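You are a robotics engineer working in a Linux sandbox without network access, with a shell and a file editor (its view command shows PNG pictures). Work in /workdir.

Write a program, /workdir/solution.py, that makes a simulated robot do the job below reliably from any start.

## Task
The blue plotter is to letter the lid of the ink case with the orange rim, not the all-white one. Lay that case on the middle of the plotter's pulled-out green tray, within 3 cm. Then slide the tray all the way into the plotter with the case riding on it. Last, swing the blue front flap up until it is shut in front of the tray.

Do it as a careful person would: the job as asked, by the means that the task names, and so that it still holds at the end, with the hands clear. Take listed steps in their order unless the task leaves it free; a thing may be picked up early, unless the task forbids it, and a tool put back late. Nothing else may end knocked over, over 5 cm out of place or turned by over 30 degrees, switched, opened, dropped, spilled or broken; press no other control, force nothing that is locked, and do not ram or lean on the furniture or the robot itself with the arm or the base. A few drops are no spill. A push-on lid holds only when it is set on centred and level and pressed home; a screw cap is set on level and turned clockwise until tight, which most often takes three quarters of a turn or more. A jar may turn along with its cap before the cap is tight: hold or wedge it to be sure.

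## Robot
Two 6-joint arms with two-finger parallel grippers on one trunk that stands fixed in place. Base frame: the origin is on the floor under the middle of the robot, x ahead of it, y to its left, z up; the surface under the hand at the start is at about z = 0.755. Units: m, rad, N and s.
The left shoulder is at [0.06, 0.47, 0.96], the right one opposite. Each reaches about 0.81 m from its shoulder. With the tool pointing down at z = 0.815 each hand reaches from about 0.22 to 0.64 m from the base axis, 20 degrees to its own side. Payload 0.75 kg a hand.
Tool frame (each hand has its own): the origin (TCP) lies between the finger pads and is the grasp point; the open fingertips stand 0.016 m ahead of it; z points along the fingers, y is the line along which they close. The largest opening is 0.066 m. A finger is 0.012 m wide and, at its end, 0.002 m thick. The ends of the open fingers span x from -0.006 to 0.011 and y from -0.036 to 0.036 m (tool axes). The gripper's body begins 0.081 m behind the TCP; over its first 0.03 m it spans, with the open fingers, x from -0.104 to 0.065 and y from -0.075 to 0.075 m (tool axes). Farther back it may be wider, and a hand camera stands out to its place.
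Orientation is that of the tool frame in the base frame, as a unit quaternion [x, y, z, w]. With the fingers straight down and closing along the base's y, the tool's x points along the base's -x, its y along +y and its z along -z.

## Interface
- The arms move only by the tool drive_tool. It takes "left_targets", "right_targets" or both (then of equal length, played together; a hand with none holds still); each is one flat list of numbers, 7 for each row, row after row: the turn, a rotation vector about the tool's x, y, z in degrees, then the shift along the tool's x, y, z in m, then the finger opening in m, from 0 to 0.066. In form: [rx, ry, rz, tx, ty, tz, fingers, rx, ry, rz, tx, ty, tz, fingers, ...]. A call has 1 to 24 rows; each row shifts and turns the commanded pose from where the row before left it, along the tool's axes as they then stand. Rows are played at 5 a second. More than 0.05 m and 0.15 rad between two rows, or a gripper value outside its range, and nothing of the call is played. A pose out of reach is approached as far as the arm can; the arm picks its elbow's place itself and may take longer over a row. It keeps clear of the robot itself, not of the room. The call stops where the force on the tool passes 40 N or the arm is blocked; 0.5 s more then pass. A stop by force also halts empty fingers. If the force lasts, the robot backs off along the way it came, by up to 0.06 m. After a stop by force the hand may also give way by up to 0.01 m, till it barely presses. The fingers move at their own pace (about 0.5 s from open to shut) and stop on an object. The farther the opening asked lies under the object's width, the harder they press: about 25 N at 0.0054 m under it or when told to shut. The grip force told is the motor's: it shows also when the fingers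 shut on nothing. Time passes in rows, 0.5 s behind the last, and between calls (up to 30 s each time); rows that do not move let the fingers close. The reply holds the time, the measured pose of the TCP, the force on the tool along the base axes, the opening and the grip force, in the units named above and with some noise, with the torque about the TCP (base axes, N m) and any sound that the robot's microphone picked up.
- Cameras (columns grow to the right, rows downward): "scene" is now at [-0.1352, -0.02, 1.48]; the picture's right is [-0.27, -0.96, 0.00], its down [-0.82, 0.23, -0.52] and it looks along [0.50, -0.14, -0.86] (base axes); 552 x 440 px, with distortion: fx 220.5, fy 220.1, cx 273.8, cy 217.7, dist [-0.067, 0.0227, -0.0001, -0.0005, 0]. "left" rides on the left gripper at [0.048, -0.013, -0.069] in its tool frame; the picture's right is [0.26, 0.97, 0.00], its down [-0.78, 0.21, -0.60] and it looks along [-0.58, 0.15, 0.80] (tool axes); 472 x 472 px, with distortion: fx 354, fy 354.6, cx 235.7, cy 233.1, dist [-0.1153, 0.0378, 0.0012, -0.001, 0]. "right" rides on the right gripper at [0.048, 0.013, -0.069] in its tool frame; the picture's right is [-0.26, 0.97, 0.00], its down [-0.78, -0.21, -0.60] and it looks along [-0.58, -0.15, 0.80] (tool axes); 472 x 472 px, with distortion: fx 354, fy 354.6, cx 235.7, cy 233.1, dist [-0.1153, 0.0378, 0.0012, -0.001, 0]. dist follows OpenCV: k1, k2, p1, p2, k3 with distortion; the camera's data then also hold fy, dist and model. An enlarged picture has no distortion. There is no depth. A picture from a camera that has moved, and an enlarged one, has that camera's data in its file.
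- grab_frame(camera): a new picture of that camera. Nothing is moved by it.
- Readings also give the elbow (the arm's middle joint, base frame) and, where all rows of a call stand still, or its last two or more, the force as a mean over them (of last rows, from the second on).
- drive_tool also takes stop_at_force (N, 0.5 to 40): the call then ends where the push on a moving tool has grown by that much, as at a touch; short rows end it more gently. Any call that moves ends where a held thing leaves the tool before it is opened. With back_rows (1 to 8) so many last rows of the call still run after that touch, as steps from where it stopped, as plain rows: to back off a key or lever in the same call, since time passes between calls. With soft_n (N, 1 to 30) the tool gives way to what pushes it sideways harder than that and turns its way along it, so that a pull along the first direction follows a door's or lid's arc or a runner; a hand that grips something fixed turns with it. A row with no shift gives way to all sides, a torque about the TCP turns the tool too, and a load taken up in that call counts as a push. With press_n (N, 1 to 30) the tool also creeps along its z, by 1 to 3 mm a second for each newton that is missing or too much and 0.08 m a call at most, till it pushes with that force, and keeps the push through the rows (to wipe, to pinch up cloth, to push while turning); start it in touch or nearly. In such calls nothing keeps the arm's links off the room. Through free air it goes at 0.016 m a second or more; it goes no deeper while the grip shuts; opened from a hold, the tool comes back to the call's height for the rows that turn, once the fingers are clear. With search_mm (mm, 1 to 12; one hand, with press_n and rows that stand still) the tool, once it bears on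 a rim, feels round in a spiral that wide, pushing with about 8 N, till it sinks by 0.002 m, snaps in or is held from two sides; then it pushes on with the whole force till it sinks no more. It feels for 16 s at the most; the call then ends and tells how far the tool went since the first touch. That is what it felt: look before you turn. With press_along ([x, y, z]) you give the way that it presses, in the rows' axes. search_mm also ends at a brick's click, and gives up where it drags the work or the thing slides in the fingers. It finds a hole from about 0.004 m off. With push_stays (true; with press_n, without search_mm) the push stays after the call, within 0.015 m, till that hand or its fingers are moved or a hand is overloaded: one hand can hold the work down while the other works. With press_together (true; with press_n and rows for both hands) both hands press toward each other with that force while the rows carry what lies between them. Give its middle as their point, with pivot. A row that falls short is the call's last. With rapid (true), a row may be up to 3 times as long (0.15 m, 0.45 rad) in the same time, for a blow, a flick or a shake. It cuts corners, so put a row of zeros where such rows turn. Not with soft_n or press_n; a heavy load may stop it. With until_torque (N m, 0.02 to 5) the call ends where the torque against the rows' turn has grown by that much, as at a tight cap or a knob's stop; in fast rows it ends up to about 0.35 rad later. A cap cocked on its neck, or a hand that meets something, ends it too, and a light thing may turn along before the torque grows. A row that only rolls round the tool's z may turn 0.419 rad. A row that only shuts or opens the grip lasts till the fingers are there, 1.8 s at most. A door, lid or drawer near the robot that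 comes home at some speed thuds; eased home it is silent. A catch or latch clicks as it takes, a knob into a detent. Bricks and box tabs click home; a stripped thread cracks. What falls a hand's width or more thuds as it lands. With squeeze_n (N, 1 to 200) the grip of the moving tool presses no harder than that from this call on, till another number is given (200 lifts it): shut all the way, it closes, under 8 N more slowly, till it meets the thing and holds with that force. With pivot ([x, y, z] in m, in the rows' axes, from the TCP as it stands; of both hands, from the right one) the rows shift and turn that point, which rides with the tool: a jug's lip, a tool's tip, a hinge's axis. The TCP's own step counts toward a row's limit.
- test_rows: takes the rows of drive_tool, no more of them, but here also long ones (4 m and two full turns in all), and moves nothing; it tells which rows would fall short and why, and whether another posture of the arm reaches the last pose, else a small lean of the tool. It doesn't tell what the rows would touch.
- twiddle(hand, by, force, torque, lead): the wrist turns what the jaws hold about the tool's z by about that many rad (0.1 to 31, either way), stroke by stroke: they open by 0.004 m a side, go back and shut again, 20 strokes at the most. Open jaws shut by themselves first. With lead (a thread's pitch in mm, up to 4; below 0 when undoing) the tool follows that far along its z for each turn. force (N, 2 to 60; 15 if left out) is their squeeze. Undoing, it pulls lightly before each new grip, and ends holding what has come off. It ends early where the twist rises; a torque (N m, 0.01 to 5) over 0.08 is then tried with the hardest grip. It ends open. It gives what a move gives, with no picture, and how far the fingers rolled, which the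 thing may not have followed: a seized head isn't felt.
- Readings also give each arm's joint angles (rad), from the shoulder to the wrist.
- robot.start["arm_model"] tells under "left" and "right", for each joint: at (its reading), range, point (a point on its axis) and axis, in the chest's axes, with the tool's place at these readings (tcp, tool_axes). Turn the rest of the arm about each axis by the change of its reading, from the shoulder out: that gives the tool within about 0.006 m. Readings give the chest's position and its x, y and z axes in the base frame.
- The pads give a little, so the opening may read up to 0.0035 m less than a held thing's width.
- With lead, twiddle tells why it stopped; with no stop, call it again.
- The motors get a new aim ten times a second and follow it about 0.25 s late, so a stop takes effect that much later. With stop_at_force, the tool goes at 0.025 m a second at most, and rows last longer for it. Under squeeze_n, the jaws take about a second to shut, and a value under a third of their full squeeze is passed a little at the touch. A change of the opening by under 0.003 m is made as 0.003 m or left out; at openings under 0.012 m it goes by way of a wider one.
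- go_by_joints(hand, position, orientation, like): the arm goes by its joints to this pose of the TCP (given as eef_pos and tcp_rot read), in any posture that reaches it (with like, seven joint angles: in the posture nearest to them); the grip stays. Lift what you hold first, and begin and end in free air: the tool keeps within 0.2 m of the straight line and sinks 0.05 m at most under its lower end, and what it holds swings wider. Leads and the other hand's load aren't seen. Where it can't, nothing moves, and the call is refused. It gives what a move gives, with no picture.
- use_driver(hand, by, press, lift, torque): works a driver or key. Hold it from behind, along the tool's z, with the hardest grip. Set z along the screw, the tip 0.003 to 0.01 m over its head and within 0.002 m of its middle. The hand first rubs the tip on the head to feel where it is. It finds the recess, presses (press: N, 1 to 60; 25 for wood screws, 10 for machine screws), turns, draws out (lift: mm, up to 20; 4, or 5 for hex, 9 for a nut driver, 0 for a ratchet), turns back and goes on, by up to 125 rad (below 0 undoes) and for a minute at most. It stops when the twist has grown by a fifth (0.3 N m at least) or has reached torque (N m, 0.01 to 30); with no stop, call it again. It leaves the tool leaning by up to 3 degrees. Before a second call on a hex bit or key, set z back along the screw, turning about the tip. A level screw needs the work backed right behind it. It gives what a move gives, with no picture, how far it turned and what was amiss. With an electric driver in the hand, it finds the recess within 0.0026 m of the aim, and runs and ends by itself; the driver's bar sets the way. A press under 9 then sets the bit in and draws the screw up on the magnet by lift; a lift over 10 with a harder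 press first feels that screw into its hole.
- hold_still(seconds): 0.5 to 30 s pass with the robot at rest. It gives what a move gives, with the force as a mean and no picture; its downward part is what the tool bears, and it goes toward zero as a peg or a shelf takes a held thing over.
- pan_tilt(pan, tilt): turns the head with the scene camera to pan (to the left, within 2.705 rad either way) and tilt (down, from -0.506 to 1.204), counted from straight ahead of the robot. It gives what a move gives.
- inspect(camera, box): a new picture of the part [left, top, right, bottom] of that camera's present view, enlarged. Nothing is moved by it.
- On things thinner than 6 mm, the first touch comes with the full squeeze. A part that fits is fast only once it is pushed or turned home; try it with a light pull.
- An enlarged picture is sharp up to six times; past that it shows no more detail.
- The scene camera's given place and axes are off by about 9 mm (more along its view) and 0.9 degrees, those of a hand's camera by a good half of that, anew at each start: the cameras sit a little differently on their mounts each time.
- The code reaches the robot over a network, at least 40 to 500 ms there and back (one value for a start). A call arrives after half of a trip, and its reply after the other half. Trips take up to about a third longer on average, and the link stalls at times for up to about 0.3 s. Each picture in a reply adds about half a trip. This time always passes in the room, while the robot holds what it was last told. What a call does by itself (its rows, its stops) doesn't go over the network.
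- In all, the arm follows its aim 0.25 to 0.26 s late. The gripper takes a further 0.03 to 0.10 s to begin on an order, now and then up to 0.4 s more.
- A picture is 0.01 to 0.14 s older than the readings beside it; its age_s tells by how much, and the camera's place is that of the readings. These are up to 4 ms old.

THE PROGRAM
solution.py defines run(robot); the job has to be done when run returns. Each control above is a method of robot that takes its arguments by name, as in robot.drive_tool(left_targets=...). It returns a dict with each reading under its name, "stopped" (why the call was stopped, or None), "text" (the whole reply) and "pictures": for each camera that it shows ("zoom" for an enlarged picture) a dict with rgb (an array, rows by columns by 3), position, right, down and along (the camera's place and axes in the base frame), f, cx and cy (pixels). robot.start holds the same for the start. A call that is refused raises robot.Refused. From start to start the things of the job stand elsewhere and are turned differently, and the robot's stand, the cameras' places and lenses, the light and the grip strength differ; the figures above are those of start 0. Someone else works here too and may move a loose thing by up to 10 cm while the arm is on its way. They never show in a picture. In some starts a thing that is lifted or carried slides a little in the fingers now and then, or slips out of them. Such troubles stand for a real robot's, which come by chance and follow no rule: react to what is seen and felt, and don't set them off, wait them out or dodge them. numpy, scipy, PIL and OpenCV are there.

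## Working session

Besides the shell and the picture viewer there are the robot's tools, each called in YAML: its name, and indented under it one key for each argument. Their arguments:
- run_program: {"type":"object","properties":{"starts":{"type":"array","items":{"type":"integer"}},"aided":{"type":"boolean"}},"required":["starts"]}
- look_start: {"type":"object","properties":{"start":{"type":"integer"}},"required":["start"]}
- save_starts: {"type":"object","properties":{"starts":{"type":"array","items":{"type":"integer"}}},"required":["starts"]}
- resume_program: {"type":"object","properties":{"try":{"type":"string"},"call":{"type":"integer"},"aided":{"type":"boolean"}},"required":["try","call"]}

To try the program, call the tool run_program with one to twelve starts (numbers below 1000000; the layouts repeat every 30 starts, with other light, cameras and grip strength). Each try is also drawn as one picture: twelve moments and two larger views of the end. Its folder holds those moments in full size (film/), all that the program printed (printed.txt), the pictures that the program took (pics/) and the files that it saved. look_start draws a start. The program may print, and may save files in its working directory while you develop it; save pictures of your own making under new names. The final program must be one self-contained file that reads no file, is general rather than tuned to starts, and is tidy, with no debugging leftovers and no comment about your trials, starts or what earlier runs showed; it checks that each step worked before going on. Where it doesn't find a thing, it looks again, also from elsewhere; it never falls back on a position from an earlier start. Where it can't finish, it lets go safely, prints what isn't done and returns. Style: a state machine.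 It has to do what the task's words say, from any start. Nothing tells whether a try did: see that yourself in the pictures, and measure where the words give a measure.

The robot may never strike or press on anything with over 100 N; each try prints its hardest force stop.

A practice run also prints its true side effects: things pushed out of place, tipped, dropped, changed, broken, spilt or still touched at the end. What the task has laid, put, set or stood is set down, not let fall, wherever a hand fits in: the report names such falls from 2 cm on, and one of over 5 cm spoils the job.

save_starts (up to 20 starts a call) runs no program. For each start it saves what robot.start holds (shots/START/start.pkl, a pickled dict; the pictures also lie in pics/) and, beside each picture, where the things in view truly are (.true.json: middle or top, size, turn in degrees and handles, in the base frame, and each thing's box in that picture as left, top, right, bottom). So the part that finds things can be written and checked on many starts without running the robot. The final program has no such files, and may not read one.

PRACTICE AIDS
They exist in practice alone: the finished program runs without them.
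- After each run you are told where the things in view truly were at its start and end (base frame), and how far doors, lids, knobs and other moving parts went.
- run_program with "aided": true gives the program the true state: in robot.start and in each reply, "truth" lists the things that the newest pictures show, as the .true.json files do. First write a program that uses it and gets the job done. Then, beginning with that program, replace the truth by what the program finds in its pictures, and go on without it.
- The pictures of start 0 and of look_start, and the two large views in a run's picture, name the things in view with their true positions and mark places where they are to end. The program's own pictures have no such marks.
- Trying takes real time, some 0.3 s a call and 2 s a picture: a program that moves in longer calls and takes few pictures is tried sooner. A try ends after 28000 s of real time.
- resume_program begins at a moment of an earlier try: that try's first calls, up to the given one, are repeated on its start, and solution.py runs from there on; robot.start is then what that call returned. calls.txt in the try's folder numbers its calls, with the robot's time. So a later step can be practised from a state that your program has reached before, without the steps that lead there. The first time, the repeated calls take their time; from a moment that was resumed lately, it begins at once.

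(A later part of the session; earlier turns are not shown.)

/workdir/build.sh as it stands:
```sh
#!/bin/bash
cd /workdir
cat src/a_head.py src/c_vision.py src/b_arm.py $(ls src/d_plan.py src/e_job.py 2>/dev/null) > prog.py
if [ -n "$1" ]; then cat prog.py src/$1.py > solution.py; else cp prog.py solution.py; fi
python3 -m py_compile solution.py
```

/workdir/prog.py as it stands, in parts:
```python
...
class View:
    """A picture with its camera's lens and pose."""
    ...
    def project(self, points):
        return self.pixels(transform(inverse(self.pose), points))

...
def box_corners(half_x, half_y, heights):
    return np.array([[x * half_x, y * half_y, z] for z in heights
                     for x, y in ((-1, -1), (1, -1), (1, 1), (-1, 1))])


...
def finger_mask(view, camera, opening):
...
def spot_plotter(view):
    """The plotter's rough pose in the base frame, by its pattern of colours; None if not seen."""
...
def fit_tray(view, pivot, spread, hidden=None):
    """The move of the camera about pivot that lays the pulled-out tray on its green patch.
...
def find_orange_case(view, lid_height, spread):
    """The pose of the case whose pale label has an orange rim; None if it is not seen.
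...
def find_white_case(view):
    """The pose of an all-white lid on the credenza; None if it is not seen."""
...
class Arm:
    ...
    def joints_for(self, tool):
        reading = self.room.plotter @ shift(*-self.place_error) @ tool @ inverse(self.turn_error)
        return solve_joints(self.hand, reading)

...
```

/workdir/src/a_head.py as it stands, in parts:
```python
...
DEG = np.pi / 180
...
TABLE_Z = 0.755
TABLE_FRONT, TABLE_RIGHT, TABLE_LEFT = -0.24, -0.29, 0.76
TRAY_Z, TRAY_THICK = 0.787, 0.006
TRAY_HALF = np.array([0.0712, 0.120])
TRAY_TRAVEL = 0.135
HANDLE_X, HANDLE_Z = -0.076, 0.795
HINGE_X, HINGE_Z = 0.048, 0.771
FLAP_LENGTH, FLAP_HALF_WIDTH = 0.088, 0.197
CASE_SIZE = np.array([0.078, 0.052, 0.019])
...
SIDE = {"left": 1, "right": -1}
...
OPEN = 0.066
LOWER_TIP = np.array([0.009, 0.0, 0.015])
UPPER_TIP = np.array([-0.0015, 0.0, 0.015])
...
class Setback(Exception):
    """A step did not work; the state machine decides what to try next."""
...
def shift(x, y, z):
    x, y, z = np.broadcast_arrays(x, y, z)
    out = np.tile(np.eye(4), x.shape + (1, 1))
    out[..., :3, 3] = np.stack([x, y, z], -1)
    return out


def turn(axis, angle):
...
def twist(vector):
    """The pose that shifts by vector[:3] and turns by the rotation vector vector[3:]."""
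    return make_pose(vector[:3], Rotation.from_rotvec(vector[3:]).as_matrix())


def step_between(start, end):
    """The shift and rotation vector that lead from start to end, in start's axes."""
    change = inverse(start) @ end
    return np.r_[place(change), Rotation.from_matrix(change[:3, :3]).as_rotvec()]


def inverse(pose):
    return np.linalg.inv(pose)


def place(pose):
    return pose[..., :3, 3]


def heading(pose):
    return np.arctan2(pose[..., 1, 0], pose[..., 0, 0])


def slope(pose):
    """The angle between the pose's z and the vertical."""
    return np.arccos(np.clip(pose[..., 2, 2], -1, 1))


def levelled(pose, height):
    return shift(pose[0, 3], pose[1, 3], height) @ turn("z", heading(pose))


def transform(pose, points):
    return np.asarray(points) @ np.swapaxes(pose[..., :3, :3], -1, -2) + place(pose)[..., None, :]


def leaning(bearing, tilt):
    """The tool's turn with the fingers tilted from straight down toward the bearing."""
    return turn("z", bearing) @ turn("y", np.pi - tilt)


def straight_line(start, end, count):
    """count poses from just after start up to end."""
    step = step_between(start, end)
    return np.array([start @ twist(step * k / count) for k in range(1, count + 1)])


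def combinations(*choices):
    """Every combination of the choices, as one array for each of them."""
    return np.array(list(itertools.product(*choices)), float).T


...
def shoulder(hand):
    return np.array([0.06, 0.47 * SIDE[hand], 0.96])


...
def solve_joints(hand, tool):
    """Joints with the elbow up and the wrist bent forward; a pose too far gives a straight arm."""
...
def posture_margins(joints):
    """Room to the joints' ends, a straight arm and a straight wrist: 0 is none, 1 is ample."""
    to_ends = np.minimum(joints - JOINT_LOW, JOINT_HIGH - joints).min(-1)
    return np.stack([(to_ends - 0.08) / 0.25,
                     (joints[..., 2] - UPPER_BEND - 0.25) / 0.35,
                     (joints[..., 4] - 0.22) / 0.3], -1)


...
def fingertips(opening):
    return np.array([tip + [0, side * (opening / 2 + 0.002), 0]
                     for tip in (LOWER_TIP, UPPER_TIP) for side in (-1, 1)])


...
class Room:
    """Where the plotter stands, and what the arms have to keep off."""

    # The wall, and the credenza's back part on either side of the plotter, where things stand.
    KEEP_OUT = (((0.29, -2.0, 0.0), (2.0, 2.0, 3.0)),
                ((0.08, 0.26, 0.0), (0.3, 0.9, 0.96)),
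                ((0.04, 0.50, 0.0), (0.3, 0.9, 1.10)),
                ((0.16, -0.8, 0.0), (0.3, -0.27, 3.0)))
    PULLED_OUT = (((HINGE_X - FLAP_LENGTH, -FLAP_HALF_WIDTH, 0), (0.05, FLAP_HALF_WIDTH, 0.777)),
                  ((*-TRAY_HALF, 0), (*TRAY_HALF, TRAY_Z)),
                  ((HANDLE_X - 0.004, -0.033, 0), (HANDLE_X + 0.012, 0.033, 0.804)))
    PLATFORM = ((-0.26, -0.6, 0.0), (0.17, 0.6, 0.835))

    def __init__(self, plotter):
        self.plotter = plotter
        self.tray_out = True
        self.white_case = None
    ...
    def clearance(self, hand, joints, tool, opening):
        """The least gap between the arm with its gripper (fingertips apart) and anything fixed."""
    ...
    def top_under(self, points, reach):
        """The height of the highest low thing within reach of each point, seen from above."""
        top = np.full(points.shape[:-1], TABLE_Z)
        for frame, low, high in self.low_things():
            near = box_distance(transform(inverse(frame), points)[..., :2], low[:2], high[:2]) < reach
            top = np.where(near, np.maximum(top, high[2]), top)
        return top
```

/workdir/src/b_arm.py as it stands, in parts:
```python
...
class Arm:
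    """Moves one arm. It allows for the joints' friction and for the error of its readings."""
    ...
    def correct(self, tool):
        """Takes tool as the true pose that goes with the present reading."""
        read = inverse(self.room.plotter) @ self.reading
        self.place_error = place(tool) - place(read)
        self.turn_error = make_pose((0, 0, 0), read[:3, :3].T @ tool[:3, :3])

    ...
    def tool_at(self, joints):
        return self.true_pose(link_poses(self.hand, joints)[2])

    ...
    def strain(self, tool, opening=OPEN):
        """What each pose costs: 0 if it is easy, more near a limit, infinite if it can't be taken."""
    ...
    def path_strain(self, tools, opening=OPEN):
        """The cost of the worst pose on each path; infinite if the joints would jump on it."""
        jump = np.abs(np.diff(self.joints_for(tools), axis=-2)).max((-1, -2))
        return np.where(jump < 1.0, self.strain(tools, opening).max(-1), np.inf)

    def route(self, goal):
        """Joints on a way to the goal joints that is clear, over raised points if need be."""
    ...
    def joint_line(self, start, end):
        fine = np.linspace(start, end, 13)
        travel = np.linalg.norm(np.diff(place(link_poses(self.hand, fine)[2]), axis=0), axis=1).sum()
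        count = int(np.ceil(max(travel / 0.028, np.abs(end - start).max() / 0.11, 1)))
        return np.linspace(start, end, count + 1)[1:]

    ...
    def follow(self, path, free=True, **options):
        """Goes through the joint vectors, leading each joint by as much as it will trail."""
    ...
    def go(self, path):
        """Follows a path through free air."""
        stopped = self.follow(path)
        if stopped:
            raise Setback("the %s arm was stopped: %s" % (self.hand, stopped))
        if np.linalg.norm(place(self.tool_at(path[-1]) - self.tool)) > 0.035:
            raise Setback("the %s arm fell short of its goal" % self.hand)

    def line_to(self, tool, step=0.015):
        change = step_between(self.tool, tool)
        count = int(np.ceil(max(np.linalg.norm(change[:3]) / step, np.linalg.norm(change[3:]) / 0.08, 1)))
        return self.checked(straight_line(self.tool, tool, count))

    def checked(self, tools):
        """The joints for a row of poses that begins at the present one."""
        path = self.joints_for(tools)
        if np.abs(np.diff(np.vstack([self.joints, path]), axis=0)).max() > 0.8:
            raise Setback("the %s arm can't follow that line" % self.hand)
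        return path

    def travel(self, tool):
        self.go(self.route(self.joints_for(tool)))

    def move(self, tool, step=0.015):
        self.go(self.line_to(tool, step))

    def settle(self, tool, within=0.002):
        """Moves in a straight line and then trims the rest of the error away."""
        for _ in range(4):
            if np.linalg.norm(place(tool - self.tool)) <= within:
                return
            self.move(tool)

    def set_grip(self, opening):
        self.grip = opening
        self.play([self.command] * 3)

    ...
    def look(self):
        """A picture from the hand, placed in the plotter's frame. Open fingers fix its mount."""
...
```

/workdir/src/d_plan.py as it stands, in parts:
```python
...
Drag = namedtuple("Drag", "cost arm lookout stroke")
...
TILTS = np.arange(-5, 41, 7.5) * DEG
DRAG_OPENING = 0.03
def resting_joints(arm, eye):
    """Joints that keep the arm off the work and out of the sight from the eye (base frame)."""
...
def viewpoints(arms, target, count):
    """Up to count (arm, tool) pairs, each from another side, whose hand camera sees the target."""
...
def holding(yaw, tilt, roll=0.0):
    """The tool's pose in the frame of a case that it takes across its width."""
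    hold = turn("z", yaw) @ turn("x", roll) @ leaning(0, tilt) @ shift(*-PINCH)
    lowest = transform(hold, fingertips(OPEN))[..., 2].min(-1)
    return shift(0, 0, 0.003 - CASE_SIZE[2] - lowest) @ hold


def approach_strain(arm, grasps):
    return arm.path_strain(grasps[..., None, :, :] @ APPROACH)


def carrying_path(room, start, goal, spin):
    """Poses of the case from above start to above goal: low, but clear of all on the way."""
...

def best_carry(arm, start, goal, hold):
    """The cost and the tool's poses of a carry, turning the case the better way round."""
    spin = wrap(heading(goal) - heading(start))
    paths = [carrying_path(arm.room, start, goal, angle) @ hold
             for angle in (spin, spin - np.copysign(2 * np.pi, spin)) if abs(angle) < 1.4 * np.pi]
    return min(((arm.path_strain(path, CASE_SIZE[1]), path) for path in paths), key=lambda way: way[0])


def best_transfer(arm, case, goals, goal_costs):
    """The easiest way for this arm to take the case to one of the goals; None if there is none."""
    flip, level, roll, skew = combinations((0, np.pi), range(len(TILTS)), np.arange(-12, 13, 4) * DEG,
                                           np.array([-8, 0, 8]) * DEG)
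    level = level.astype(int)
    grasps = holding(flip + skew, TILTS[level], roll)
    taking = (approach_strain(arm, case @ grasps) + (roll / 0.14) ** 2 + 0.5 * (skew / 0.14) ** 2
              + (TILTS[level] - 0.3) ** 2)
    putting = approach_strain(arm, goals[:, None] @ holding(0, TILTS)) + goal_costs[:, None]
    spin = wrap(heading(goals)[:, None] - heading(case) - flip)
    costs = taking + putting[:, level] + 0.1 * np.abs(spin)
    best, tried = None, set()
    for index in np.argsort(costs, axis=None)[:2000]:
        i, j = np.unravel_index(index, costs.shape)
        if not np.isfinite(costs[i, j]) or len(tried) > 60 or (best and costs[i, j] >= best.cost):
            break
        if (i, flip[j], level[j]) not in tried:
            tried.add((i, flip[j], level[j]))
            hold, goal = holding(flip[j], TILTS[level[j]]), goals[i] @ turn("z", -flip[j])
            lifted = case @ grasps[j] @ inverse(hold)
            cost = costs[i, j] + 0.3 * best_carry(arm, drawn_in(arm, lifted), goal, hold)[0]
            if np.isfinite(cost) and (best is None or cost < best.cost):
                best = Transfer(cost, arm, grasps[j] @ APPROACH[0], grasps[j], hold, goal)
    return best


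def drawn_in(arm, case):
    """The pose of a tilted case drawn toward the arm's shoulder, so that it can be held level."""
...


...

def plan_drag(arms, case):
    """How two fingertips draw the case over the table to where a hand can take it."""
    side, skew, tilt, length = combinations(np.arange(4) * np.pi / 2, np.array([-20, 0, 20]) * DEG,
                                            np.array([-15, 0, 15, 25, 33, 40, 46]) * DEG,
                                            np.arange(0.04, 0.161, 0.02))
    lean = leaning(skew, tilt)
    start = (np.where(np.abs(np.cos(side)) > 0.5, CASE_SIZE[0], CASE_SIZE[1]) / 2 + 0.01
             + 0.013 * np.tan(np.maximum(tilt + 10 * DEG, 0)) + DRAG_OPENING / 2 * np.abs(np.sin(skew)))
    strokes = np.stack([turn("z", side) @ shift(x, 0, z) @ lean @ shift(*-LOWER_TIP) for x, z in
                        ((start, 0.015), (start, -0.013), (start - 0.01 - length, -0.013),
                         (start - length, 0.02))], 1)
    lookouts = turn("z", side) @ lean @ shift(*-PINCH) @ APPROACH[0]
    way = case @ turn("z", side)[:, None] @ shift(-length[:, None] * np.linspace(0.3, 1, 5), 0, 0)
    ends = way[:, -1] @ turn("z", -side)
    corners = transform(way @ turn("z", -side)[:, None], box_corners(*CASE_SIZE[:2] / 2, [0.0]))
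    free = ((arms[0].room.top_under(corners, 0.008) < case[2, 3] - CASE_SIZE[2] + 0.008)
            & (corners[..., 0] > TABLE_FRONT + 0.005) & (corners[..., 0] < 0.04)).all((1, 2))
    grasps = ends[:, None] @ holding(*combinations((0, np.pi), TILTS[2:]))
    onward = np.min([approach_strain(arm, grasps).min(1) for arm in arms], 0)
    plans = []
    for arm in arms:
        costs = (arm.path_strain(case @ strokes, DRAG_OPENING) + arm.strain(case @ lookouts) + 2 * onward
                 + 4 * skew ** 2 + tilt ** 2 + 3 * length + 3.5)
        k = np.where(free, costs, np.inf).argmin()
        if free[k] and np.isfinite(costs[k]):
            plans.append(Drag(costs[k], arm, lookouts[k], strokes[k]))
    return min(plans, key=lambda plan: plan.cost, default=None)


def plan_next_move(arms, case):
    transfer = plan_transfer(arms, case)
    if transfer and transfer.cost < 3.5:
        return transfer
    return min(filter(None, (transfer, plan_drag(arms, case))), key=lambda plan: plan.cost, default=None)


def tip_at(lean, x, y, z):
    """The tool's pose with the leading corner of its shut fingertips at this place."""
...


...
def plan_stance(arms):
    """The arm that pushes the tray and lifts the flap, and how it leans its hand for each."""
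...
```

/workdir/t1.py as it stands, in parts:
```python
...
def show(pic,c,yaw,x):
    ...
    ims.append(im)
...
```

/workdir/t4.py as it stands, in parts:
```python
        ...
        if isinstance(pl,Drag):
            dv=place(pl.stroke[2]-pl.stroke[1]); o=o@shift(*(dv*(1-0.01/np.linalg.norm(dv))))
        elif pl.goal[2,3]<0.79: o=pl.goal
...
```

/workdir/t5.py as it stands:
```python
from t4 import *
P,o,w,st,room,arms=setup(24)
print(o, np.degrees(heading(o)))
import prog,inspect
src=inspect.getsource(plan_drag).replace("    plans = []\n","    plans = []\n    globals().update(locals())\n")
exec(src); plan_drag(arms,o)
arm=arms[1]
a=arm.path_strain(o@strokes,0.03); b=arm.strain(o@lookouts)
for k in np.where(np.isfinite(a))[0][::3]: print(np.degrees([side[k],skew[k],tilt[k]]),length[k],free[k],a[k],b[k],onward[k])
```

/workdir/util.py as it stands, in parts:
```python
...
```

```bash
cd /workdir && cat >> t5.py <<'EOF'
for k in np.where((np.abs(side-1.5*np.pi)<.01)&(np.abs(length-0.1)<.001)&(tilt>0.5))[0]:
    T=o@strokes[k]; q=arm.joints_for(T)
    print(np.degrees([skew[k],tilt[k]]),free[k],onward[k]); print(np.c_[place(T),q,posture_margins(q),room.clearance(arm.hand,q,T,0.03)])
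EOF
python3 t5.py
```

```text
[[-1.    -0.     0.    -0.12 ]
 [ 0.    -1.     0.     0.195]
 [ 0.     0.     1.     0.774]
 [ 0.     0.     0.     1.   ]] 180.0
[270.   0.  46.] 0.04 True 1.0232582502372773 0.9769897499999747 inf
[-20.  33.] True 0.06453416253652065
[[-0.12   0.248  0.806  0.624  1.35   0.197 -0.119  1.029  0.22  -0.836 -0.714  2.698  0.071]
 [-0.12   0.248  0.778  0.624  1.396  0.197 -0.122  0.984  0.226 -1.02  -0.714  2.546  0.045]
 [-0.12   0.138  0.778  0.589  0.807  1.398 -0.228  0.374  0.341  1.335  2.717  0.514  0.022]
 [-0.12   0.148  0.811  0.593  0.771  1.339 -0.189  0.468  0.301  1.479  2.547  0.828  0.037]]
[-20.  40.] True 0.06453416253652065
[[-0.121  0.249  0.806  0.632  1.147  0.657 -0.205  0.659  0.314 -0.023  0.6    1.464  0.061]
 [-0.121  0.249  0.778  0.632  1.199  0.647 -0.217  0.618  0.329 -0.232  0.571  1.326  0.033]
 [-0.121  0.139  0.778  0.597  0.79   1.497 -0.569  0.192  0.684  1.404  3.    -0.093  0.012]
 [-0.121  0.149  0.811  0.601  0.746  1.447 -0.395  0.277  0.508  1.578  2.857  0.19   0.037]]
[-20.  46.] True 0.06453416253652065
[[-0.122  0.251  0.806  0.639  1.093  0.816 -0.331  0.461  0.44   0.19   1.054  0.804  0.05 ]
 [-0.122  0.251  0.778  0.639  1.149  0.801 -0.36   0.423  0.472 -0.034  1.009  0.677  0.022]
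 [-0.122  0.141  0.778  0.604  0.791  1.561 -1.627  0.121  1.745  1.399  3.183 -0.331  0.004]
 [-0.122  0.151  0.811  0.608  0.741  1.519 -0.967  0.15   1.082  1.598  3.062 -0.233  0.037]]
[ 0. 33.] True 0.06453416253652065
[[-0.12   0.243  0.806  0.56   1.268  0.363  0.15   0.952 -0.278 -0.508 -0.242  2.44   0.053]
 [-0.12   0.243  0.778  0.56   1.314  0.363  0.155  0.906 -0.287 -0.693 -0.241  2.286  0.034]
 [-0.12   0.133  0.778  0.51   0.8    1.414  0.393  0.397 -0.597  1.365  2.761  0.59   0.009]
 [-0.12   0.143  0.811  0.516  0.763  1.356  0.317  0.485 -0.51   1.513  2.596  0.882  0.034]]
[ 0. 40.] True 0.06453416253652065
[[-0.12   0.244  0.806  0.553  1.118  0.715  0.251  0.639 -0.383  0.091  0.763  1.397  0.043]
 [-0.12   0.244  0.778  0.553  1.171  0.705  0.267  0.597 -0.402 -0.118  0.737  1.258  0.028]
 [-0.12   0.134  0.778  0.5    0.785  1.509  0.827  0.249 -1.033  1.426  3.033  0.095  0.008]
 [-0.12   0.144  0.811  0.506  0.74   1.461  0.607  0.316 -0.8    1.605  2.895  0.321  0.024]]
[ 0. 46.] True 0.06453416253652065
[[-0.12   0.246  0.806  0.547  1.072  0.859  0.398  0.453 -0.529  0.275  1.177  0.775  0.036]
 [-0.12   0.246  0.778  0.547  1.128  0.845  0.434  0.415 -0.568  0.051  1.136  0.649  0.022]
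 [-0.12   0.136  0.778  0.492  0.787  1.571  1.557  0.21  -1.764  1.416  3.209 -0.034  0.008]
 [-0.12   0.146  0.811  0.498  0.736  1.53   1.149  0.225 -1.342  1.619  3.093  0.018  0.017]]
[20. 33.] True 0.06453416253652065
[[-0.12   0.248  0.806  0.505  1.351  0.197  0.361  1.136 -0.706 -0.839 -0.714  3.053  0.056]
 [-0.12   0.248  0.778  0.505  1.395  0.197  0.369  1.094 -0.723 -1.018 -0.714  2.914  0.032]
 [-0.12   0.138  0.778  0.447  0.866  1.277  0.627  0.63  -1.133  1.1    2.37   1.367  0.008]
 [-0.12   0.148  0.811  0.453  0.834  1.214  0.557  0.706 -1.04   1.226  2.189  1.62   0.037]]
[20. 40.] True 0.06453416253652065
[[-0.119  0.249  0.806  0.486  1.374  0.197  0.469  1.032 -0.78  -0.933 -0.714  2.707  0.044]
 [-0.119  0.249  0.778  0.486  1.42   0.197  0.482  0.991 -0.805 -1.116 -0.714  2.571  0.022]
 [-0.119  0.139  0.778  0.422  0.856  1.357  0.917  0.558 -1.421  1.139  2.598  1.126  0.001]
 [-0.119  0.149  0.811  0.429  0.817  1.304  0.81   0.613 -1.288  1.294  2.448  1.311  0.026]]
[20. 46.] True 0.06453416253652065
[[-0.119  0.251  0.806  0.471  1.265  0.467  0.64   0.836 -0.961 -0.497  0.055  2.052  0.034]
 [-0.119  0.251  0.778  0.471  1.33   0.431  0.656  0.813 -0.985 -0.754 -0.047  1.976  0.015]
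 [-0.119  0.141  0.778  0.402  0.863  1.406  1.197  0.543 -1.699  1.113  2.738  1.077 -0.01 ]
 [-0.119  0.151  0.811  0.409  0.818  1.361  1.068  0.576 -1.542  1.292  2.611  1.185  0.02 ]]
```

```bash
cd /workdir && python3 - <<'EOF'
p='src/a_head.py'; s=open(p).read()
s=s.replace("(to_ends - 0.08) / 0.25","(to_ends - 0.05) / 0.25")
open(p,'w').write(s)
p='src/d_plan.py'; s=open(p).read()
old=s[s.index('def plan_drag(arms, case):'):s.index('def plan_next_move')]
new='''def plan_drag(arms, case):
    """How two fingertips on its lid draw the case over the table to where a hand can take it."""
    way, length = combinations(np.arange(0, 360, 15) * DEG, np.arange(0.04, 0.161, 0.02))
    moves = shift(length * np.cos(way), length * np.sin(way), 0)
    passing = case @ shift(*np.moveaxis(place(moves)[:, None] * np.linspace(0.3, 1, 5)[:, None], -1, 0))
    corners = transform(passing, box_corners(*CASE_SIZE[:2] / 2, [0.0]))
    free = ((arms[0].room.top_under(corners, 0.01) < case[2, 3] - CASE_SIZE[2] + 0.008)
            & (corners[..., 0] > TABLE_FRONT + 0.005) & (corners[..., 0] < 0.04)).all((1, 2))
    grasps = (case @ moves)[:, None] @ holding(*combinations((0, np.pi), TILTS[2:]))
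    onward = 2 * np.min([approach_strain(arm, grasps).min(1) for arm in arms], 0) + 3 * length
    onward = np.where(free, onward, np.inf)
    best_moves = np.argsort(onward)[:12]

    bearing, tilt = combinations(np.arange(0, 360, 15) * DEG, np.arange(5, 46, 8) * DEG)
    touches = leaning(bearing, tilt) @ shift(*-LOWER_TIP)
    strokes = np.stack([np.stack([shift(0, 0, 0.02) @ touches, touches, move @ touches,
                                  shift(0, 0, 0.03) @ move @ touches], 1) for move in moves[best_moves]])
    lookouts = touches @ APPROACH[0]
    plans = []
    for arm in arms:
        costs = (arm.path_strain(case @ strokes, DRAG_OPENING) + arm.strain(case @ lookouts)
                 + onward[best_moves, None] + tilt ** 2 + 3.5)
        i, j = np.unravel_index(costs.argmin(), costs.shape)
        if np.isfinite(costs[i, j]):
            plans.append(Drag(costs[i, j], arm, lookouts[j], strokes[i, j]))
    return min(plans, key=lambda plan: plan.cost, default=None)


'''
s=s.replace(old,new)
open(p,'w').write(s)
p='t4.py'; s=open(p).read()
s=s.replace("o=o@shift(*(dv*(1-0.01/np.linalg.norm(dv))))","o=o@shift(*dv)")
open(p,'w').write(s)
EOF
cat > src/e_job.py <<'EOF'


# ---------------------------------------------------------------- the job

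class State(enum.Enum):
    FIND_PLOTTER = enum.auto()
    FIND_CASE = enum.auto()
    APPROACH = enum.auto()
    DRAG = enum.auto()
    GRASP = enum.auto()
    CARRY = enum.auto()
    SET_DOWN = enum.auto()
    CHECK_CASE = enum.auto()
    PUSH_TRAY = enum.auto()
    SHUT_FLAP = enum.auto()
    DONE = enum.auto()


class Job:
    """The state machine. A state's method gives the next state, or raises a Setback."""

    STEPS = ("the case is not on the tray", "the tray is not in the plotter", "the flap is not shut")
    MOST_VISITS = 12
    MOST_SETBACKS = 5

    def __init__(self, robot):
        self.robot = robot
        self.room = Room(np.eye(4))
        left, right = Arm(robot, "left", self.room), Arm(robot, "right", self.room)
        left.other, right.other = right, left
        self.arm = right
        self.rest = {}
        self.scene_frame = np.eye(4)
        self.case = self.plan = self.in_hand = self.stance = None
        self.steps_done = 0

    def run(self):
        # For each state: its method, and the state that follows a setback in it.
        machine = {State.FIND_PLOTTER: (self.find_plotter, State.FIND_PLOTTER),
                   State.FIND_CASE: (self.find_case, State.FIND_CASE),
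                   State.APPROACH: (self.approach, State.FIND_CASE),
                   State.DRAG: (self.drag, State.FIND_CASE),
                   State.GRASP: (self.grasp, State.FIND_CASE),
                   State.CARRY: (self.carry, State.FIND_CASE),
                   State.SET_DOWN: (self.set_down, State.FIND_CASE),
                   State.CHECK_CASE: (self.check_case, State.FIND_CASE),
                   State.PUSH_TRAY: (self.push_tray, State.PUSH_TRAY),
                   State.SHUT_FLAP: (self.shut_flap, State.SHUT_FLAP)}
        state, visits, setbacks = State.FIND_PLOTTER, Counter(), Counter()
        while state is not State.DONE:
            method, fallback = machine[state]
            visits[state] += 1
            if visits[state] > self.MOST_VISITS or setbacks[state] >= self.MOST_SETBACKS:
                break
            try:
                state = method()
            except (Setback, self.robot.Refused) as setback:
                print("%s: %s" % (state.name, setback))
                setbacks[state] += 1
                self.safely(self.back_off)
                state = fallback
        if self.rest:
            self.safely(self.park)
        print("Not done: %s." % "; ".join(self.STEPS[self.steps_done:])
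              if self.steps_done < len(self.STEPS) else "Done.")

    def safely(self, action):
        try:
            action()
        except (Setback, self.robot.Refused) as setback:
            print("While getting clear: %s" % setback)

    # Shared moves and looks.

    @property
    def arms(self):
        return [self.arm, self.arm.other]

    def park(self, *arms):
        for arm in arms or self.arms:
            if np.abs(arm.joints - self.rest[arm.hand]).max() > 0.15:
                arm.go(arm.route(self.rest[arm.hand]))

    def call_up(self, arm):
        """Makes this arm the working one, with the other out of its way."""
        self.park(arm.other)
        self.arm = arm

    def back_off(self):
        """Sets down what the working hand holds, and draws the hand away from the work."""
        arm = self.arm
        if self.in_hand is not None:
            if self.holds_case():
                self.lower_case(arm.tool)
            self.case, self.in_hand = arm.tool @ self.in_hand, None
            arm.set_grip(OPEN)
        if self.rest and arm.tool[2, 3] < 0.87:
            ways = np.array([arm.tool @ shift(0, 0, -back) for back in (0.07, 0.04)]
                            + [shift(-0.03, 0, 0.05) @ arm.tool])
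            arm.follow(arm.line_to(ways[np.isfinite(arm.strain(ways, arm.grip)).argmax()]), free=False)

    def lid_height(self, case):
        """How high the lid of a case lies that rests at this place."""
        x, y, _ = np.abs(place(case))
        if x < TRAY_HALF[0] and y < TRAY_HALF[1]:
            return TRAY_Z + CASE_SIZE[2]
        on_flap = x < FLAP_LENGTH - HINGE_X and y < FLAP_HALF_WIDTH
        return (FLAP_Z if on_flap else TABLE_Z) + CASE_SIZE[2]

    def zoom(self, points):
        """An enlarged scene picture that holds the points; None if they are out of its view."""
        pixels = self.scene.project(points)
        low, high = np.maximum(pixels.min(0), 0), np.minimum(pixels.max(0), self.scene.size - 1)
        if (high - low).min() < 20:
            return None
        half = np.minimum(max((high - low).max(), 80), self.scene.size - 2) / 2
        middle = np.clip((low + high) / 2, half, self.scene.size - 1 - half)
        box = [int(value) for value in (*(middle - half), *(middle + half))]
        return View(self.robot.inspect(camera="scene", box=box)["pictures"]["zoom"], self.scene_frame)

    def sight_tray(self, view):
        """Corrects the working arm's pose, and the view's, by the tray's outline in the view."""
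        arm = self.arm
        spread = np.array([0.008, 0.008, 0.006] if arm.surveyed else [0.025, 0.025, 0.008])
        correction = fit_tray(view, place(arm.tool), np.r_[spread, [4 * DEG] * 3],
                              finger_mask(view, arm.camera, arm.opening))
        if correction is not None:
            arm.correct(correction @ arm.tool)
            view.pose = correction @ view.pose
        return correction is not None

    def survey(self, arms):
        """Looks at the whole tray with one of the arms, and gives that view."""
        for arm, tool in viewpoints(arms, (0, 0, TRAY_Z), 3):
            self.call_up(arm)
            arm.grip = OPEN
            arm.travel(tool)
            view = arm.look()
            if self.sight_tray(view):
                arm.surveyed = True
                return view
        raise Setback("no hand camera makes out the tray")

    def sight_case(self, view):
        """Finds the resting case in a hand's view. One that lies flat corrects the arm's pose."""
        case = find_orange_case(view, self.lid_height, (0.012, 0.12))
        if case is None:
            return False
        flat = levelled(case, self.lid_height(case))
        if slope(case) < 11 * DEG and abs(case[2, 3] - flat[2, 3]) < 0.02:
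            self.arm.correct(flat @ inverse(case) @ self.arm.tool)
            case = flat
        if self.case is not None and np.cos(heading(case) - heading(self.case)) < 0:
            case = case @ turn("z", np.pi)
        self.case = case
        return True

    def holds_case(self):
        return abs(self.arm.opening - CASE_SIZE[1]) < 0.007

    def check_hold(self):
        """Makes sure that the case is still in the fingers, and sees how it sits there."""
        arm = self.arm
        if not self.holds_case():
            raise Setback("the case is out of the fingers")
        expected = arm.tool @ self.in_hand
        seen = find_orange_case(arm.look(), lambda case: expected[2, 3], (0.01, 0.3))
        if seen is not None and np.linalg.norm(place(seen - expected)) < 0.045:
            if np.cos(heading(seen) - heading(expected)) < 0:
                seen = seen @ turn("z", np.pi)
            self.in_hand = inverse(arm.tool) @ seen

    def depth_of_load(self, tool):
        """How far the held case and the fingertips reach down from the tool's origin."""
        points = np.vstack([transform(self.in_hand, box_corners(*CASE_SIZE[:2] / 2, [-CASE_SIZE[2]])),
                            fingertips(CASE_SIZE[1])])
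        return tool[2, 3] - transform(tool, points)[:, 2].min()

    def lower_case(self, tool):
        """Sinks through the tool's pose until the held case rests on what is under it."""
        arm = self.arm
        height = self.lid_height(tool @ self.in_hand) - CASE_SIZE[2] + self.depth_of_load(tool)
        for _ in range(3):
            stopped = arm.follow(arm.line_to(shift(0, 0, height - 0.005 - tool[2, 3]) @ tool, 0.005),
                                 free=False, stop_at_force=12)
            if not stopped or arm.tool[2, 3] < height + 0.005:
                return

    def press_home(self, tool, way):
        """Pushes on from the tool's pose until the hand gets no farther; tells where its tip is."""
        arm = self.arm
        reached = transform(arm.tool, [UPPER_TIP])[0]
        for beyond in np.arange(0.004, 0.045, 0.004):
            stopped = arm.follow(arm.joints_for((shift(*way * beyond) @ tool)[None]), free=False)
            before, reached = reached, transform(arm.tool, [UPPER_TIP])[0]
            lag = (transform(tool, [UPPER_TIP])[0] - reached) @ way + beyond
            if stopped or (lag > 0.012 and (reached - before) @ way < 0.001):
                break
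        return reached

    # The states.

    def find_plotter(self):
        self.scene_frame = np.eye(4)
        plotter = spot_plotter(View(self.robot.start["pictures"]["scene"]))
        for pan in (0.0, 0.8, -0.8, 1.6, -1.6):
            if plotter is None:
                self.robot.pan_tilt(pan=pan, tilt=0.85)
                plotter = spot_plotter(View(self.robot.grab_frame(camera="scene")["pictures"]["scene"]))
        if plotter is None:
            for arm in self.arms:
                arm.fold()
            raise Setback("the plotter is not in sight")
        self.room.plotter = plotter

        eye = place(View(self.robot.start["pictures"]["scene"]).pose)
        sight = transform(plotter, [[-0.08, 0.05, TABLE_Z]])[0] - eye
        self.robot.pan_tilt(pan=float(np.arctan2(sight[1], sight[0])),
                            tilt=float(np.arctan2(-sight[2], np.hypot(*sight[:2]))))
        self.rest = {arm.hand: resting_joints(arm, eye) for arm in self.arms}
        self.park(*sorted(self.arms, key=lambda arm: np.abs(arm.joints - self.rest[arm.hand])[0]))

        picture = self.robot.grab_frame(camera="scene")["pictures"]["scene"]
        clearer = spot_plotter(View(picture))
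        self.scene_frame = inverse(plotter if clearer is None else clearer)
        self.scene = View(picture, self.scene_frame)
        view = self.zoom(box_corners(0.12, 0.17, [TRAY_Z]))
        correction = view and fit_tray(view, (0, 0, TRAY_Z),
                                       np.array([0.03, 0.03, 0.006, DEG, DEG, 5 * DEG]))
        if correction is not None:
            self.scene_frame = correction @ self.scene_frame
            self.scene = View(picture, self.scene_frame)
        self.room.plotter = levelled(inverse(self.scene_frame) @ shift(0, 0, TRAY_Z), 0)
        return State.FIND_CASE

    def find_case(self):
        if self.case is not None and self.seek_by_hand(place(self.case)):
            return State.APPROACH
        self.park()
        found = None
        for y in (0.22, -0.2, 0.0, 0.42):
            view = self.zoom(box_corners(0.17, 0.15, [TABLE_Z]) + (-0.1, y, 0.02))
            if view is not None:
                found = find_orange_case(view, self.lid_height, (0.004, 0.05)) if found is None else found
                if self.room.white_case is None:
                    self.room.white_case = find_white_case(view)
            if found is not None and (y < 0 or self.room.white_case is not None):
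                break
        if found is not None:
            self.case = levelled(found, self.lid_height(found))
            return State.APPROACH
        for x, y in ((-0.14, 0.22), (-0.1, 0.05), (-0.12, 0.38), (-0.14, -0.16), (0.0, 0.1)):
            if self.seek_by_hand((x, y, TABLE_Z)):
                return State.APPROACH
        raise Setback("the case with the orange rim is not in sight")

    def seek_by_hand(self, spot):
        for arm, tool in viewpoints(self.arms, spot, 2):
            self.call_up(arm)
            arm.grip = OPEN
            arm.travel(tool)
            if self.sight_case(arm.look()):
                return True
        return False

    def approach(self):
        self.plan = plan = plan_next_move(self.arms, self.case)
        if plan is None:
            raise Setback("no hand reaches the case")
        arm = plan.arm
        self.call_up(arm)
        if not arm.surveyed and viewpoints([arm], (0, 0, TRAY_Z), 1):
            self.survey([arm])
        expected, arm.grip = self.case, OPEN
        arm.travel(expected @ plan.lookout)
        if not self.sight_case(arm.look()):
            raise Setback("the case is not where it was")
        change = step_between(expected, self.case)
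        if np.linalg.norm(change[:3]) > 0.025 or np.linalg.norm(change[3:]) > 12 * DEG:
            return State.APPROACH
        return State.DRAG if isinstance(plan, Drag) else State.GRASP

    def drag(self):
        arm = self.arm
        above, first, last, away = self.case @ self.plan.stroke
        pressed = shift(0, 0, -0.005)
        arm.grip = DRAG_OPENING
        arm.settle(above)
        stopped = (arm.follow(arm.line_to(pressed @ first, 0.006), free=False)
                   or arm.follow(arm.checked(pressed @ straight_line(first, last, 15)), free=False))
        if stopped:
            raise Setback("the arm was stopped: %s" % stopped)
        arm.follow(arm.line_to(away), free=False)
        self.case = last @ inverse(first) @ self.case
        arm.grip = OPEN
        arm.move(self.case @ self.plan.lookout)
        return State.APPROACH if self.sight_case(arm.look()) else State.FIND_CASE

    def grasp(self):
        arm, plan = self.arm, self.plan
        for _ in range(3):
            arm.settle(self.case @ plan.grasp @ APPROACH[1], 0.003)
            expected = self.case
            if not self.sight_case(arm.look()) or np.linalg.norm(place(self.case - expected)) > 0.02:
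                raise Setback("the case is not where it was")
            miss = step_between(self.case @ plan.grasp @ APPROACH[1], arm.tool)
            if abs(miss[1]) < 0.003 and np.linalg.norm(miss[:3]) < 0.008:
                break
        grasp = self.case @ plan.grasp
        arm.follow(arm.line_to(grasp, 0.008), free=False)
        self.sight_case(arm.look())
        miss = step_between(self.case @ plan.grasp, arm.tool)
        if abs(miss[1]) > 0.012 or abs(miss[0]) > 0.018 or miss[2] < -0.009:
            raise Setback("the fingers did not get round the case")
        self.in_hand = inverse(plan.hold)
        arm.set_grip(0.0)
        if not self.holds_case():
            raise Setback("the fingers missed the case")
        return State.CARRY

    def carry(self):
        arm = self.arm
        start = drawn_in(arm, arm.tool @ self.in_hand) if slope(self.case) < DEG else self.case
        lifted = levelled(start, start[2, 3] + 0.018)
        arm.move(lifted @ inverse(self.in_hand), 0.008)
        self.check_hold()
        cost, path = best_carry(arm, lifted, self.plan.goal, self.in_hand)
        if not np.isfinite(cost):
            cost, path = best_carry(arm, lifted, self.plan.goal, inverse(self.plan.hold))
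        arm.move(path[0])
        arm.go(arm.checked(path))
        self.check_hold()
        return State.SET_DOWN

    def set_down(self):
        arm, goal = self.arm, self.plan.goal
        level = goal @ inverse(self.in_hand)
        for share in (1, 0.5, 0):
            tool = arm.tool @ twist(np.r_[0, 0, 0, share * step_between(arm.tool, level)[3:]])
            x, y, _ = place(goal - tool @ self.in_hand)
            tool = shift(x, y, goal[2, 3] - CASE_SIZE[2] + self.depth_of_load(tool) - tool[2, 3]) @ tool
            if np.isfinite(arm.strain(tool[None], CASE_SIZE[1])[0]):
                break
        arm.settle(shift(0, 0, 0.014) @ tool, 0.004)
        self.lower_case(tool)
        if not self.holds_case():
            raise Setback("the case is out of the fingers")
        self.case, self.in_hand = arm.tool @ self.in_hand, None
        arm.set_grip(OPEN)
        released = arm.tool
        arm.follow(arm.checked(np.concatenate([straight_line(released, released @ APPROACH[1], 4),
                                               straight_line(*released @ APPROACH[1::-1], 3)])), free=False)
        if goal[2, 3] > TRAY_Z:
            return State.CHECK_CASE
        return State.APPROACH if self.sight_case(arm.look()) else State.FIND_CASE

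    def check_case(self):
        view = self.survey(self.arms)
        case = find_orange_case(view, self.lid_height, (0.005, 0.1))
        if case is None:
            raise Setback("the case is not to be seen on the tray")
        if np.hypot(*place(case)[:2]) > 0.02 or slope(case) > 12 * DEG:
            self.sight_case(view)
            return State.APPROACH
        self.steps_done = 1
        return State.PUSH_TRAY

    def push_tray(self):
        self.room.tray_out = False
        self.stance = self.stance or plan_stance(self.arms)
        self.room.tray_out = True
        if self.stance is None:
            raise Setback("no hand reaches the tray's handle")
        arm, lean = self.stance.arm, self.stance.push_lean
        self.call_up(arm)
        if not arm.surveyed:
            self.survey([arm])
        arm.travel(tip_at(lean, -0.16, 0, 0.87))
        if arm.grip == OPEN:
            self.sight_tray(arm.look())
        arm.grip = 0.0
        arm.move(tip_at(lean, HANDLE_X - 0.045, 0, HANDLE_Z))
        arm.settle(tip_at(lean, HANDLE_X - 0.02, 0, HANDLE_Z))
        home = tip_at(lean, HANDLE_X + TRAY_TRAVEL, 0, HANDLE_Z)
        arm.follow(arm.line_to(shift(-0.004, 0, 0) @ home, 0.007), free=False)
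        reached = self.press_home(home, np.array([1.0, 0, 0]))
        arm.follow(arm.line_to(tip_at(lean, -0.08, 0, 0.82)), free=False)
        if reached[0] < HANDLE_X + TRAY_TRAVEL - 0.012:
            raise Setback("the tray stopped short")
        self.room.tray_out = False
        self.steps_done = 2
        return State.SHUT_FLAP

    def shut_flap(self):
        arm, _, lean, y = self.stance
        edge = HINGE_X - FLAP_LENGTH
        arm.grip = 0.0
        arm.travel(tip_at(lean, edge - 0.04, y, 0.805))
        arm.settle(tip_at(lean, edge - 0.025, y, 0.778), 0.003)
        arm.follow(arm.line_to(tip_at(lean, edge - 0.02, y, 0.760), 0.005), free=False)
        under = tip_at(lean, edge + 0.010, y, 0.762)
        arm.follow(arm.line_to(under, 0.005), free=False)
        rises = np.linspace(0, 55, 14) * DEG
        arm.follow(arm.checked(on_flap(lean, y, 0.078, rises)), free=False)
        arm.follow(arm.line_to(on_flap(lean, y, 0.078, 40 * DEG), 0.008), free=False)
        arm.settle(on_flap(lean, y, 0.068, 40 * DEG), 0.003)
        arm.follow(arm.checked(on_flap(lean, y, 0.068, np.linspace(44, 88, 12) * DEG)), free=False)
        reached = self.press_home(on_flap(lean, y, 0.068, np.pi / 2), np.array([1.0, 0, 0]))
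        arm.follow(arm.line_to(tip_at(lean, -0.06, y, 0.85)), free=False)
        if reached[0] < HINGE_X - 0.008:
            raise Setback("the flap stopped short")
        self.steps_done = 3
        return State.DONE


def run(robot):
    Job(robot).run()
EOF
python3 - <<'EOF'
p='/workdir/src/a_head.py'; s=open(p).read()
s=s.replace("FLAP_LENGTH, FLAP_HALF_WIDTH = 0.088, 0.197","FLAP_LENGTH, FLAP_HALF_WIDTH, FLAP_Z = 0.088, 0.197, 0.777").replace("FLAP_HALF_WIDTH, 0.777)),","FLAP_HALF_WIDTH, FLAP_Z)),")
open(p,'w').write(s)
p='/workdir/src/d_plan.py'; s=open(p).read()
s=s.replace('''def best_carry(arm, start, goal, hold):''','''def best_carry(arm, start, goal, in_hand):''').replace("carrying_path(arm.room, start, goal, angle) @ hold","carrying_path(arm.room, start, goal, angle) @ inverse(in_hand)").replace("drawn_in(arm, lifted), goal, hold)[0]","drawn_in(arm, lifted), goal, inverse(hold))[0]")
open(p,'w').write(s)
p='/workdir/src/b_arm.py'; s=open(p).read()
s=s.replace('''    def move(self, tool, step=0.015):''','''    def fold(self):
        """Draws the hand up to the shoulder; this needs no knowledge of the room."""
        waist = -SIDE[self.hand] * self.joints[0]
        reading = shift(*shoulder(self.hand)) @ turn("z", waist) @ shift(0.18, 0, 0.14) @ leaning(0, 0)
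        self.go(self.joint_line(self.joints, solve_joints(self.hand, reading)))

    def move(self, tool, step=0.015):''')
open(p,'w').write(s)
EOF
cat > src/dev.py <<'EOF'


# ======== development hooks
import time as _time
np.set_printoptions(precision=4, suppress=True, linewidth=220)
def _p(T): return "(%.4f %.4f %.4f)" % tuple(place(T))
def _c(T): return "None" if T is None else "%s h%.1f s%.1f" % (_p(T), np.degrees(heading(T)), np.degrees(slope(T)))
class _Spy:
    def __init__(s, robot): s._r = robot; s.start = robot.start; s.Refused = robot.Refused; s.n = 0; s.clock = 0; s.truth = None
    def __getattr__(s, name):
        f = getattr(s._r, name)
        def g(**kw):
            r = f(**kw); s.n += 1; s.clock = r.get("clock", s.clock)
            for line in r.get("text", "").split("\n"):
                if "sound" in line or "heard" in line or "click" in line or "thud" in line: print("   SOUND", line[:200])
            if r.get("stopped"): print("   STOP", r["stopped"][:260])
            if r.get("truth") and name in ("grab_frame", "inspect"):
                print("   truth", [(t["name"][-8:], t.get("now", t.get("centre")), t.get("yaw"), t.get("tilt")) for t in r["truth"] if any(k in t["name"] for k in ("ink", "flap", "bed"))])
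            return r
        return g
_follow = Arm.follow
def _f(self, path, free=True, **o):
    st = _follow(self, path, free, **o)
    print("  #%d t%.1f %s follow n%d %s tool %s err %s F %s open %.4f q %s" % (self.robot.n, self.robot.clock, self.hand[0], len(path), "free" if free else "cont", _p(self.tool), np.round(place(self.tool - self.tool_at(path[-1])) * 1000, 1), self.force, self.opening, np.round(self.joints, 2)))
    return st
Arm.follow = _f
_correct = Arm.correct
def _co(self, tool):
    old = self.tool; _correct(self, tool)
    print("  #%d correct by %s mm %s deg -> place_err %s turn_err %s mount %s q%.2f" % (self.robot.n, np.round(place(tool - old) * 1000, 1), np.round(np.degrees(step_between(old, tool)[3:]), 1), np.round(self.place_error * 1000, 1), np.round(np.degrees(step_between(np.eye(4), self.turn_error)[3:]), 1), np.round(self.mount_error * 1000, 1), self.mount_quality))
Arm.correct = _co
def _log(name, show):
    f = globals()[name]
    def g(*a, **k):
        t = _time.process_time(); r = f(*a, **k); print("  %s -> %s [%.1fs]" % (name, show(r), _time.process_time() - t)); return r
    globals()[name] = g
_log("find_orange_case", _c); _log("find_white_case", _c); _log("spot_plotter", _c)
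_log("fit_tray", lambda r: None if r is None else "ok")
_log("plan_next_move", lambda p: p and "%s %s cost %.2f %s" % (type(p).__name__, p.arm.hand, p.cost, "tilt %.0f roll %.0f goal %s" % (np.degrees(np.arcsin(-p.hold[2, 0])), np.degrees(np.arcsin(p.grasp[2, 1])), _c(p.goal)) if isinstance(p, Transfer) else place(p.stroke[2] - p.stroke[1])))
def _state(name):
    f = getattr(Job, name)
    def g(self, *a):
        print("== %s  (call %d, t %.1f)" % (name, self.robot.n, self.robot.clock)); r = f(self, *a)
        if name == "find_plotter": print("  plotter", _c(self.room.plotter))
        if name == "check_hold": print("  in hand vs plan", step_between(inverse(self.plan.hold), self.in_hand) * [1000, 1000, 1000, 57.3, 57.3, 57.3])
        if name == "press_home": print("  reached", r)
        return r
    setattr(Job, name, g)
for _n in "find_plotter find_case approach drag grasp carry set_down check_case push_tray shut_flap back_off check_hold press_home survey".split(): _state(_n)
def run(robot):
    Job(_Spy(robot)).run()
EOF
./build.sh dev; python3 t4.py 11 19 24 26
```

```text
11 1.2s left DRAG c4.06 tilt21 len 0.140 -> right c0.49 tilt25 roll0 goal(0.000 0.000 30) | right push b20 t50 flap b0 t49 y-0.11
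19 0.1s right c2.92 tilt25 roll-8 goal(0.000 0.000 -30) | right push b0 t50 flap b0 t49 y-0.08
24 1.1s right DRAG c4.24 tilt29 len 0.100 -> right c0.35 tilt18 roll0 goal(0.000 0.000 0) | right push b0 t50 flap b0 t49 y-0.08
26 0.9s left DRAG c4.36 tilt29 len 0.080 -> left c3.36 tilt18 roll0 goal(-0.185 -0.030 45) -> right c0.40 tilt25 roll0 goal(0.000 0.000 30) | right push b20 t50 flap b0 t49 y-0.11
```

run_program:
  starts: [0]
  aided: true

```text
start 0: the program crashed; ended at 8 s after 5 calls; force stops 0; side effects: none; picture: runs/006_start0/film.png
truly, at the start (base frame, m): shut ink case middle [0.339, 0.067, 0.764], turned 90.0 degrees; pen plotter mat top [0.48, -0.085, 0.787], turned -90.0 degrees; pen plotter bed middle [0.477, -0.085, 0.784], slid to 0.135 (shut 0.0, open 0.135); pen plotter flap middle [0.483, -0.085, 0.774], turned to 90.0 degrees (shut 0.0, open 90.0); pen plotter start button middle [0.557, -0.257, 0.895], slid to -0.0 (shut 0.0, open 0.003); pen plotter power button middle [0.557, -0.307, 0.895], slid to -0.0 (shut 0.0, open 0.003); shut ink case middle [0.29, -0.27, 0.764], turned 180.0 degrees; pen plotter middle [0.615, -0.085, 0.839], turned -90.0 degrees; credenza top right drawer middle [0.453, -0.084, 0.621], slid to 0.0 (shut 0.0, open 0.315); jar lid middle [0.705, 0.255, 0.934], turned 180.0 degrees; wired paper posy middle [0.705, 0.255, 0.874], turned -60.0 degrees; jar lid middle [0.635, 0.36, 0.919], turned 180.0 degrees; wired paper posy middle [0.705, 0.255, 0.841], turned -100.0 degrees; wired paper posy middle [0.635, 0.36, 0.861], turned -60.0 degrees; flower jar middle [0.705, 0.255, 0.837], turned 180.0 degrees; wired paper posy middle [0.705, 0.255, 0.808], turned -140.0 degrees
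truly, at the end (base frame, m): shut ink case middle [0.339, 0.067, 0.764], turned 90.0 degrees; pen plotter mat top [0.48, -0.085, 0.787], turned -90.0 degrees; pen plotter bed middle [0.477, -0.085, 0.784], slid to 0.135 (shut 0.0, open 0.135); pen plotter flap middle [0.483, -0.085, 0.774], turned to 90.0 degrees (shut 0.0, open 90.0); shut ink case middle [0.29, -0.27, 0.764], turned 180.0 degrees; pen plotter power button middle [0.557, -0.307, 0.895], slid to -0.0 (shut 0.0, open 0.003); pen plotter start button middle [0.557, -0.257, 0.895], slid to -0.0 (shut 0.0, open 0.003)
truly, parts that move: pen plotter bed slides from 0 (shut) to 135 (open) mm: 135 at the start, 135 to 135 on the way, 135 at the end; pen plotter flap turns from 0 (shut) to 90 (open) degrees: 90 at the start, 90 to 90 on the way, 90 at the end; pen plotter start button slides from 0 (shut) to 3 (open) mm: -0 at the start, -0 to -0 on the way, -0 at the end; pen plotter power button slides from 0 (shut) to 3 (open) mm: -0 at the start, -0 to -0 on the way, -0 at the end; credenza top right drawer slides from 0 (shut) to 315 (open) mm: 0 at the start, 0 to 0 on the way, 0 at the end
       ~~~~~~~~^^^^^^^^^^^^^^^^^^^^^^
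                                   np.array([0.03, 0.03, 0.006, DEG, DEG, 5 * DEG]))
                                   ^^^^^^^^^^^^^^^^^^^^^^^^^^^^^^^^^^^^^^^^^^^^^^^^^
  File "solution.py", line 1484, in g
    t = _time.process_time(); r = f(*a, **k); print("  %s -> %s [%.1fs]" % (name, show(r), _time.process_time() - t)); return r
                                  ~^^^^^^^^^
  File "solution.py", line 476, in fit_tray
    x = least_squares(residuals, x, args=(width,), max_nfev=30).x
        ~~~~~~~~~~~~~^^^^^^^^^^^^^^^^^^^^^^^^^^^^^^^^^^^^^^^^^^
    return func(*args, **kwargs)
    vector_fun = VectorFunction(
        fun_wrapped,
    ...<6 lines>...
        workers=workers
    )
    self._update_fun()
    ~~~~~~~~~~~~~~~~^^
    self.f = self.fun_wrapped(xp_copy(self.x))
             ~~~~~~~~~~~~~~~~^^^^^^^^^^^^^^^^^
    return np.atleast_1d(self.fun(x))
                         ~~~~~~~~^^^
    return self.f(x, *self.args, **self.kwargs)
           ~~~~~~^^^^^^^^^^^^^^^^^^^^^^^^^^^^^^
  File "solution.py", line 471, in residuals
    miss = misses(x) / width
           ~~~~~~^^^
  File "solution.py", line 463, in misses
    local = transform(inverse(correction(x) @ view.pose), corners)
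                              ~~~~~~~~~~^^^
  File "solution.py", line 460, in correction
    return shift(*pivot) @ twist(x * spread) @ shift(*-pivot)
                                                      ^^^^^^
TypeError: bad operand type for unary -: 'tuple'
```

```bash
cd /workdir && sed -i 's/@ shift(\*-pivot)/@ inverse(shift(*pivot))/' src/c_vision.py && ./build.sh dev && wc -l src/*.py && cat runs/006_start0/printed.txt | head -20
```

```text
  270 src/a_head.py
  230 src/b_arm.py
  321 src/c_vision.py
  211 src/d_plan.py
   51 src/dev.py
  417 src/e_job.py
 1500 total
== find_plotter  (call 0, t 0.0)
  spot_plotter -> (0.4722 -0.0772 0.0000) h-2.0 s0.0 [0.2s]
  #2 t4.1 r follow n10 free tool (-0.2484 -0.3147 1.1041) err [-2.8 -3.1  4.1] F [7.6 6.4 6.2] open 0.0659 q [ 0.52 -0.6   1.96  0.    1.76 -0.  ]
  #3 t7.7 l follow n15 free tool (-0.2752 0.4512 1.1020) err [-3.1  3.2  2. ] F [ 7.2 -5.8  6.3] open 0.0659 q [ 0.51 -0.61  1.97  0.01  1.75 -0.01]
   truth [('ink case', [0.339, 0.067, 0.764], 90.0, 0), ('tter bed', 0.135, None, None), ('ter flap', 90.0, None, None), ('ink case', [0.29, -0.27, 0.764], 180.0, 0)]
  spot_plotter -> (0.4723 -0.0751 0.0000) h-2.0 s0.0 [0.2s]
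   truth [('ink case', [0.339, 0.067, 0.764], 90.0, 0), ('tter bed', 0.135, None, None), ('ter flap', 90.0, None, None), ('ink case', [0.29, -0.27, 0.764], 180.0, 0)]
Traceback (most recent call last):
  File "solution.py", line 1500, in run
    Job(_Spy(robot)).run()
    ~~~~~~~~~~~~~~~~~~~~^^
  File "solution.py", line 1088, in run
    state = method()
  File "solution.py", line 1492, in g
    print("== %s  (call %d, t %.1f)" % (name, self.robot.n, self.robot.clock)); r = f(self, *a)
                                                                                    ~^^^^^^^^^^
```

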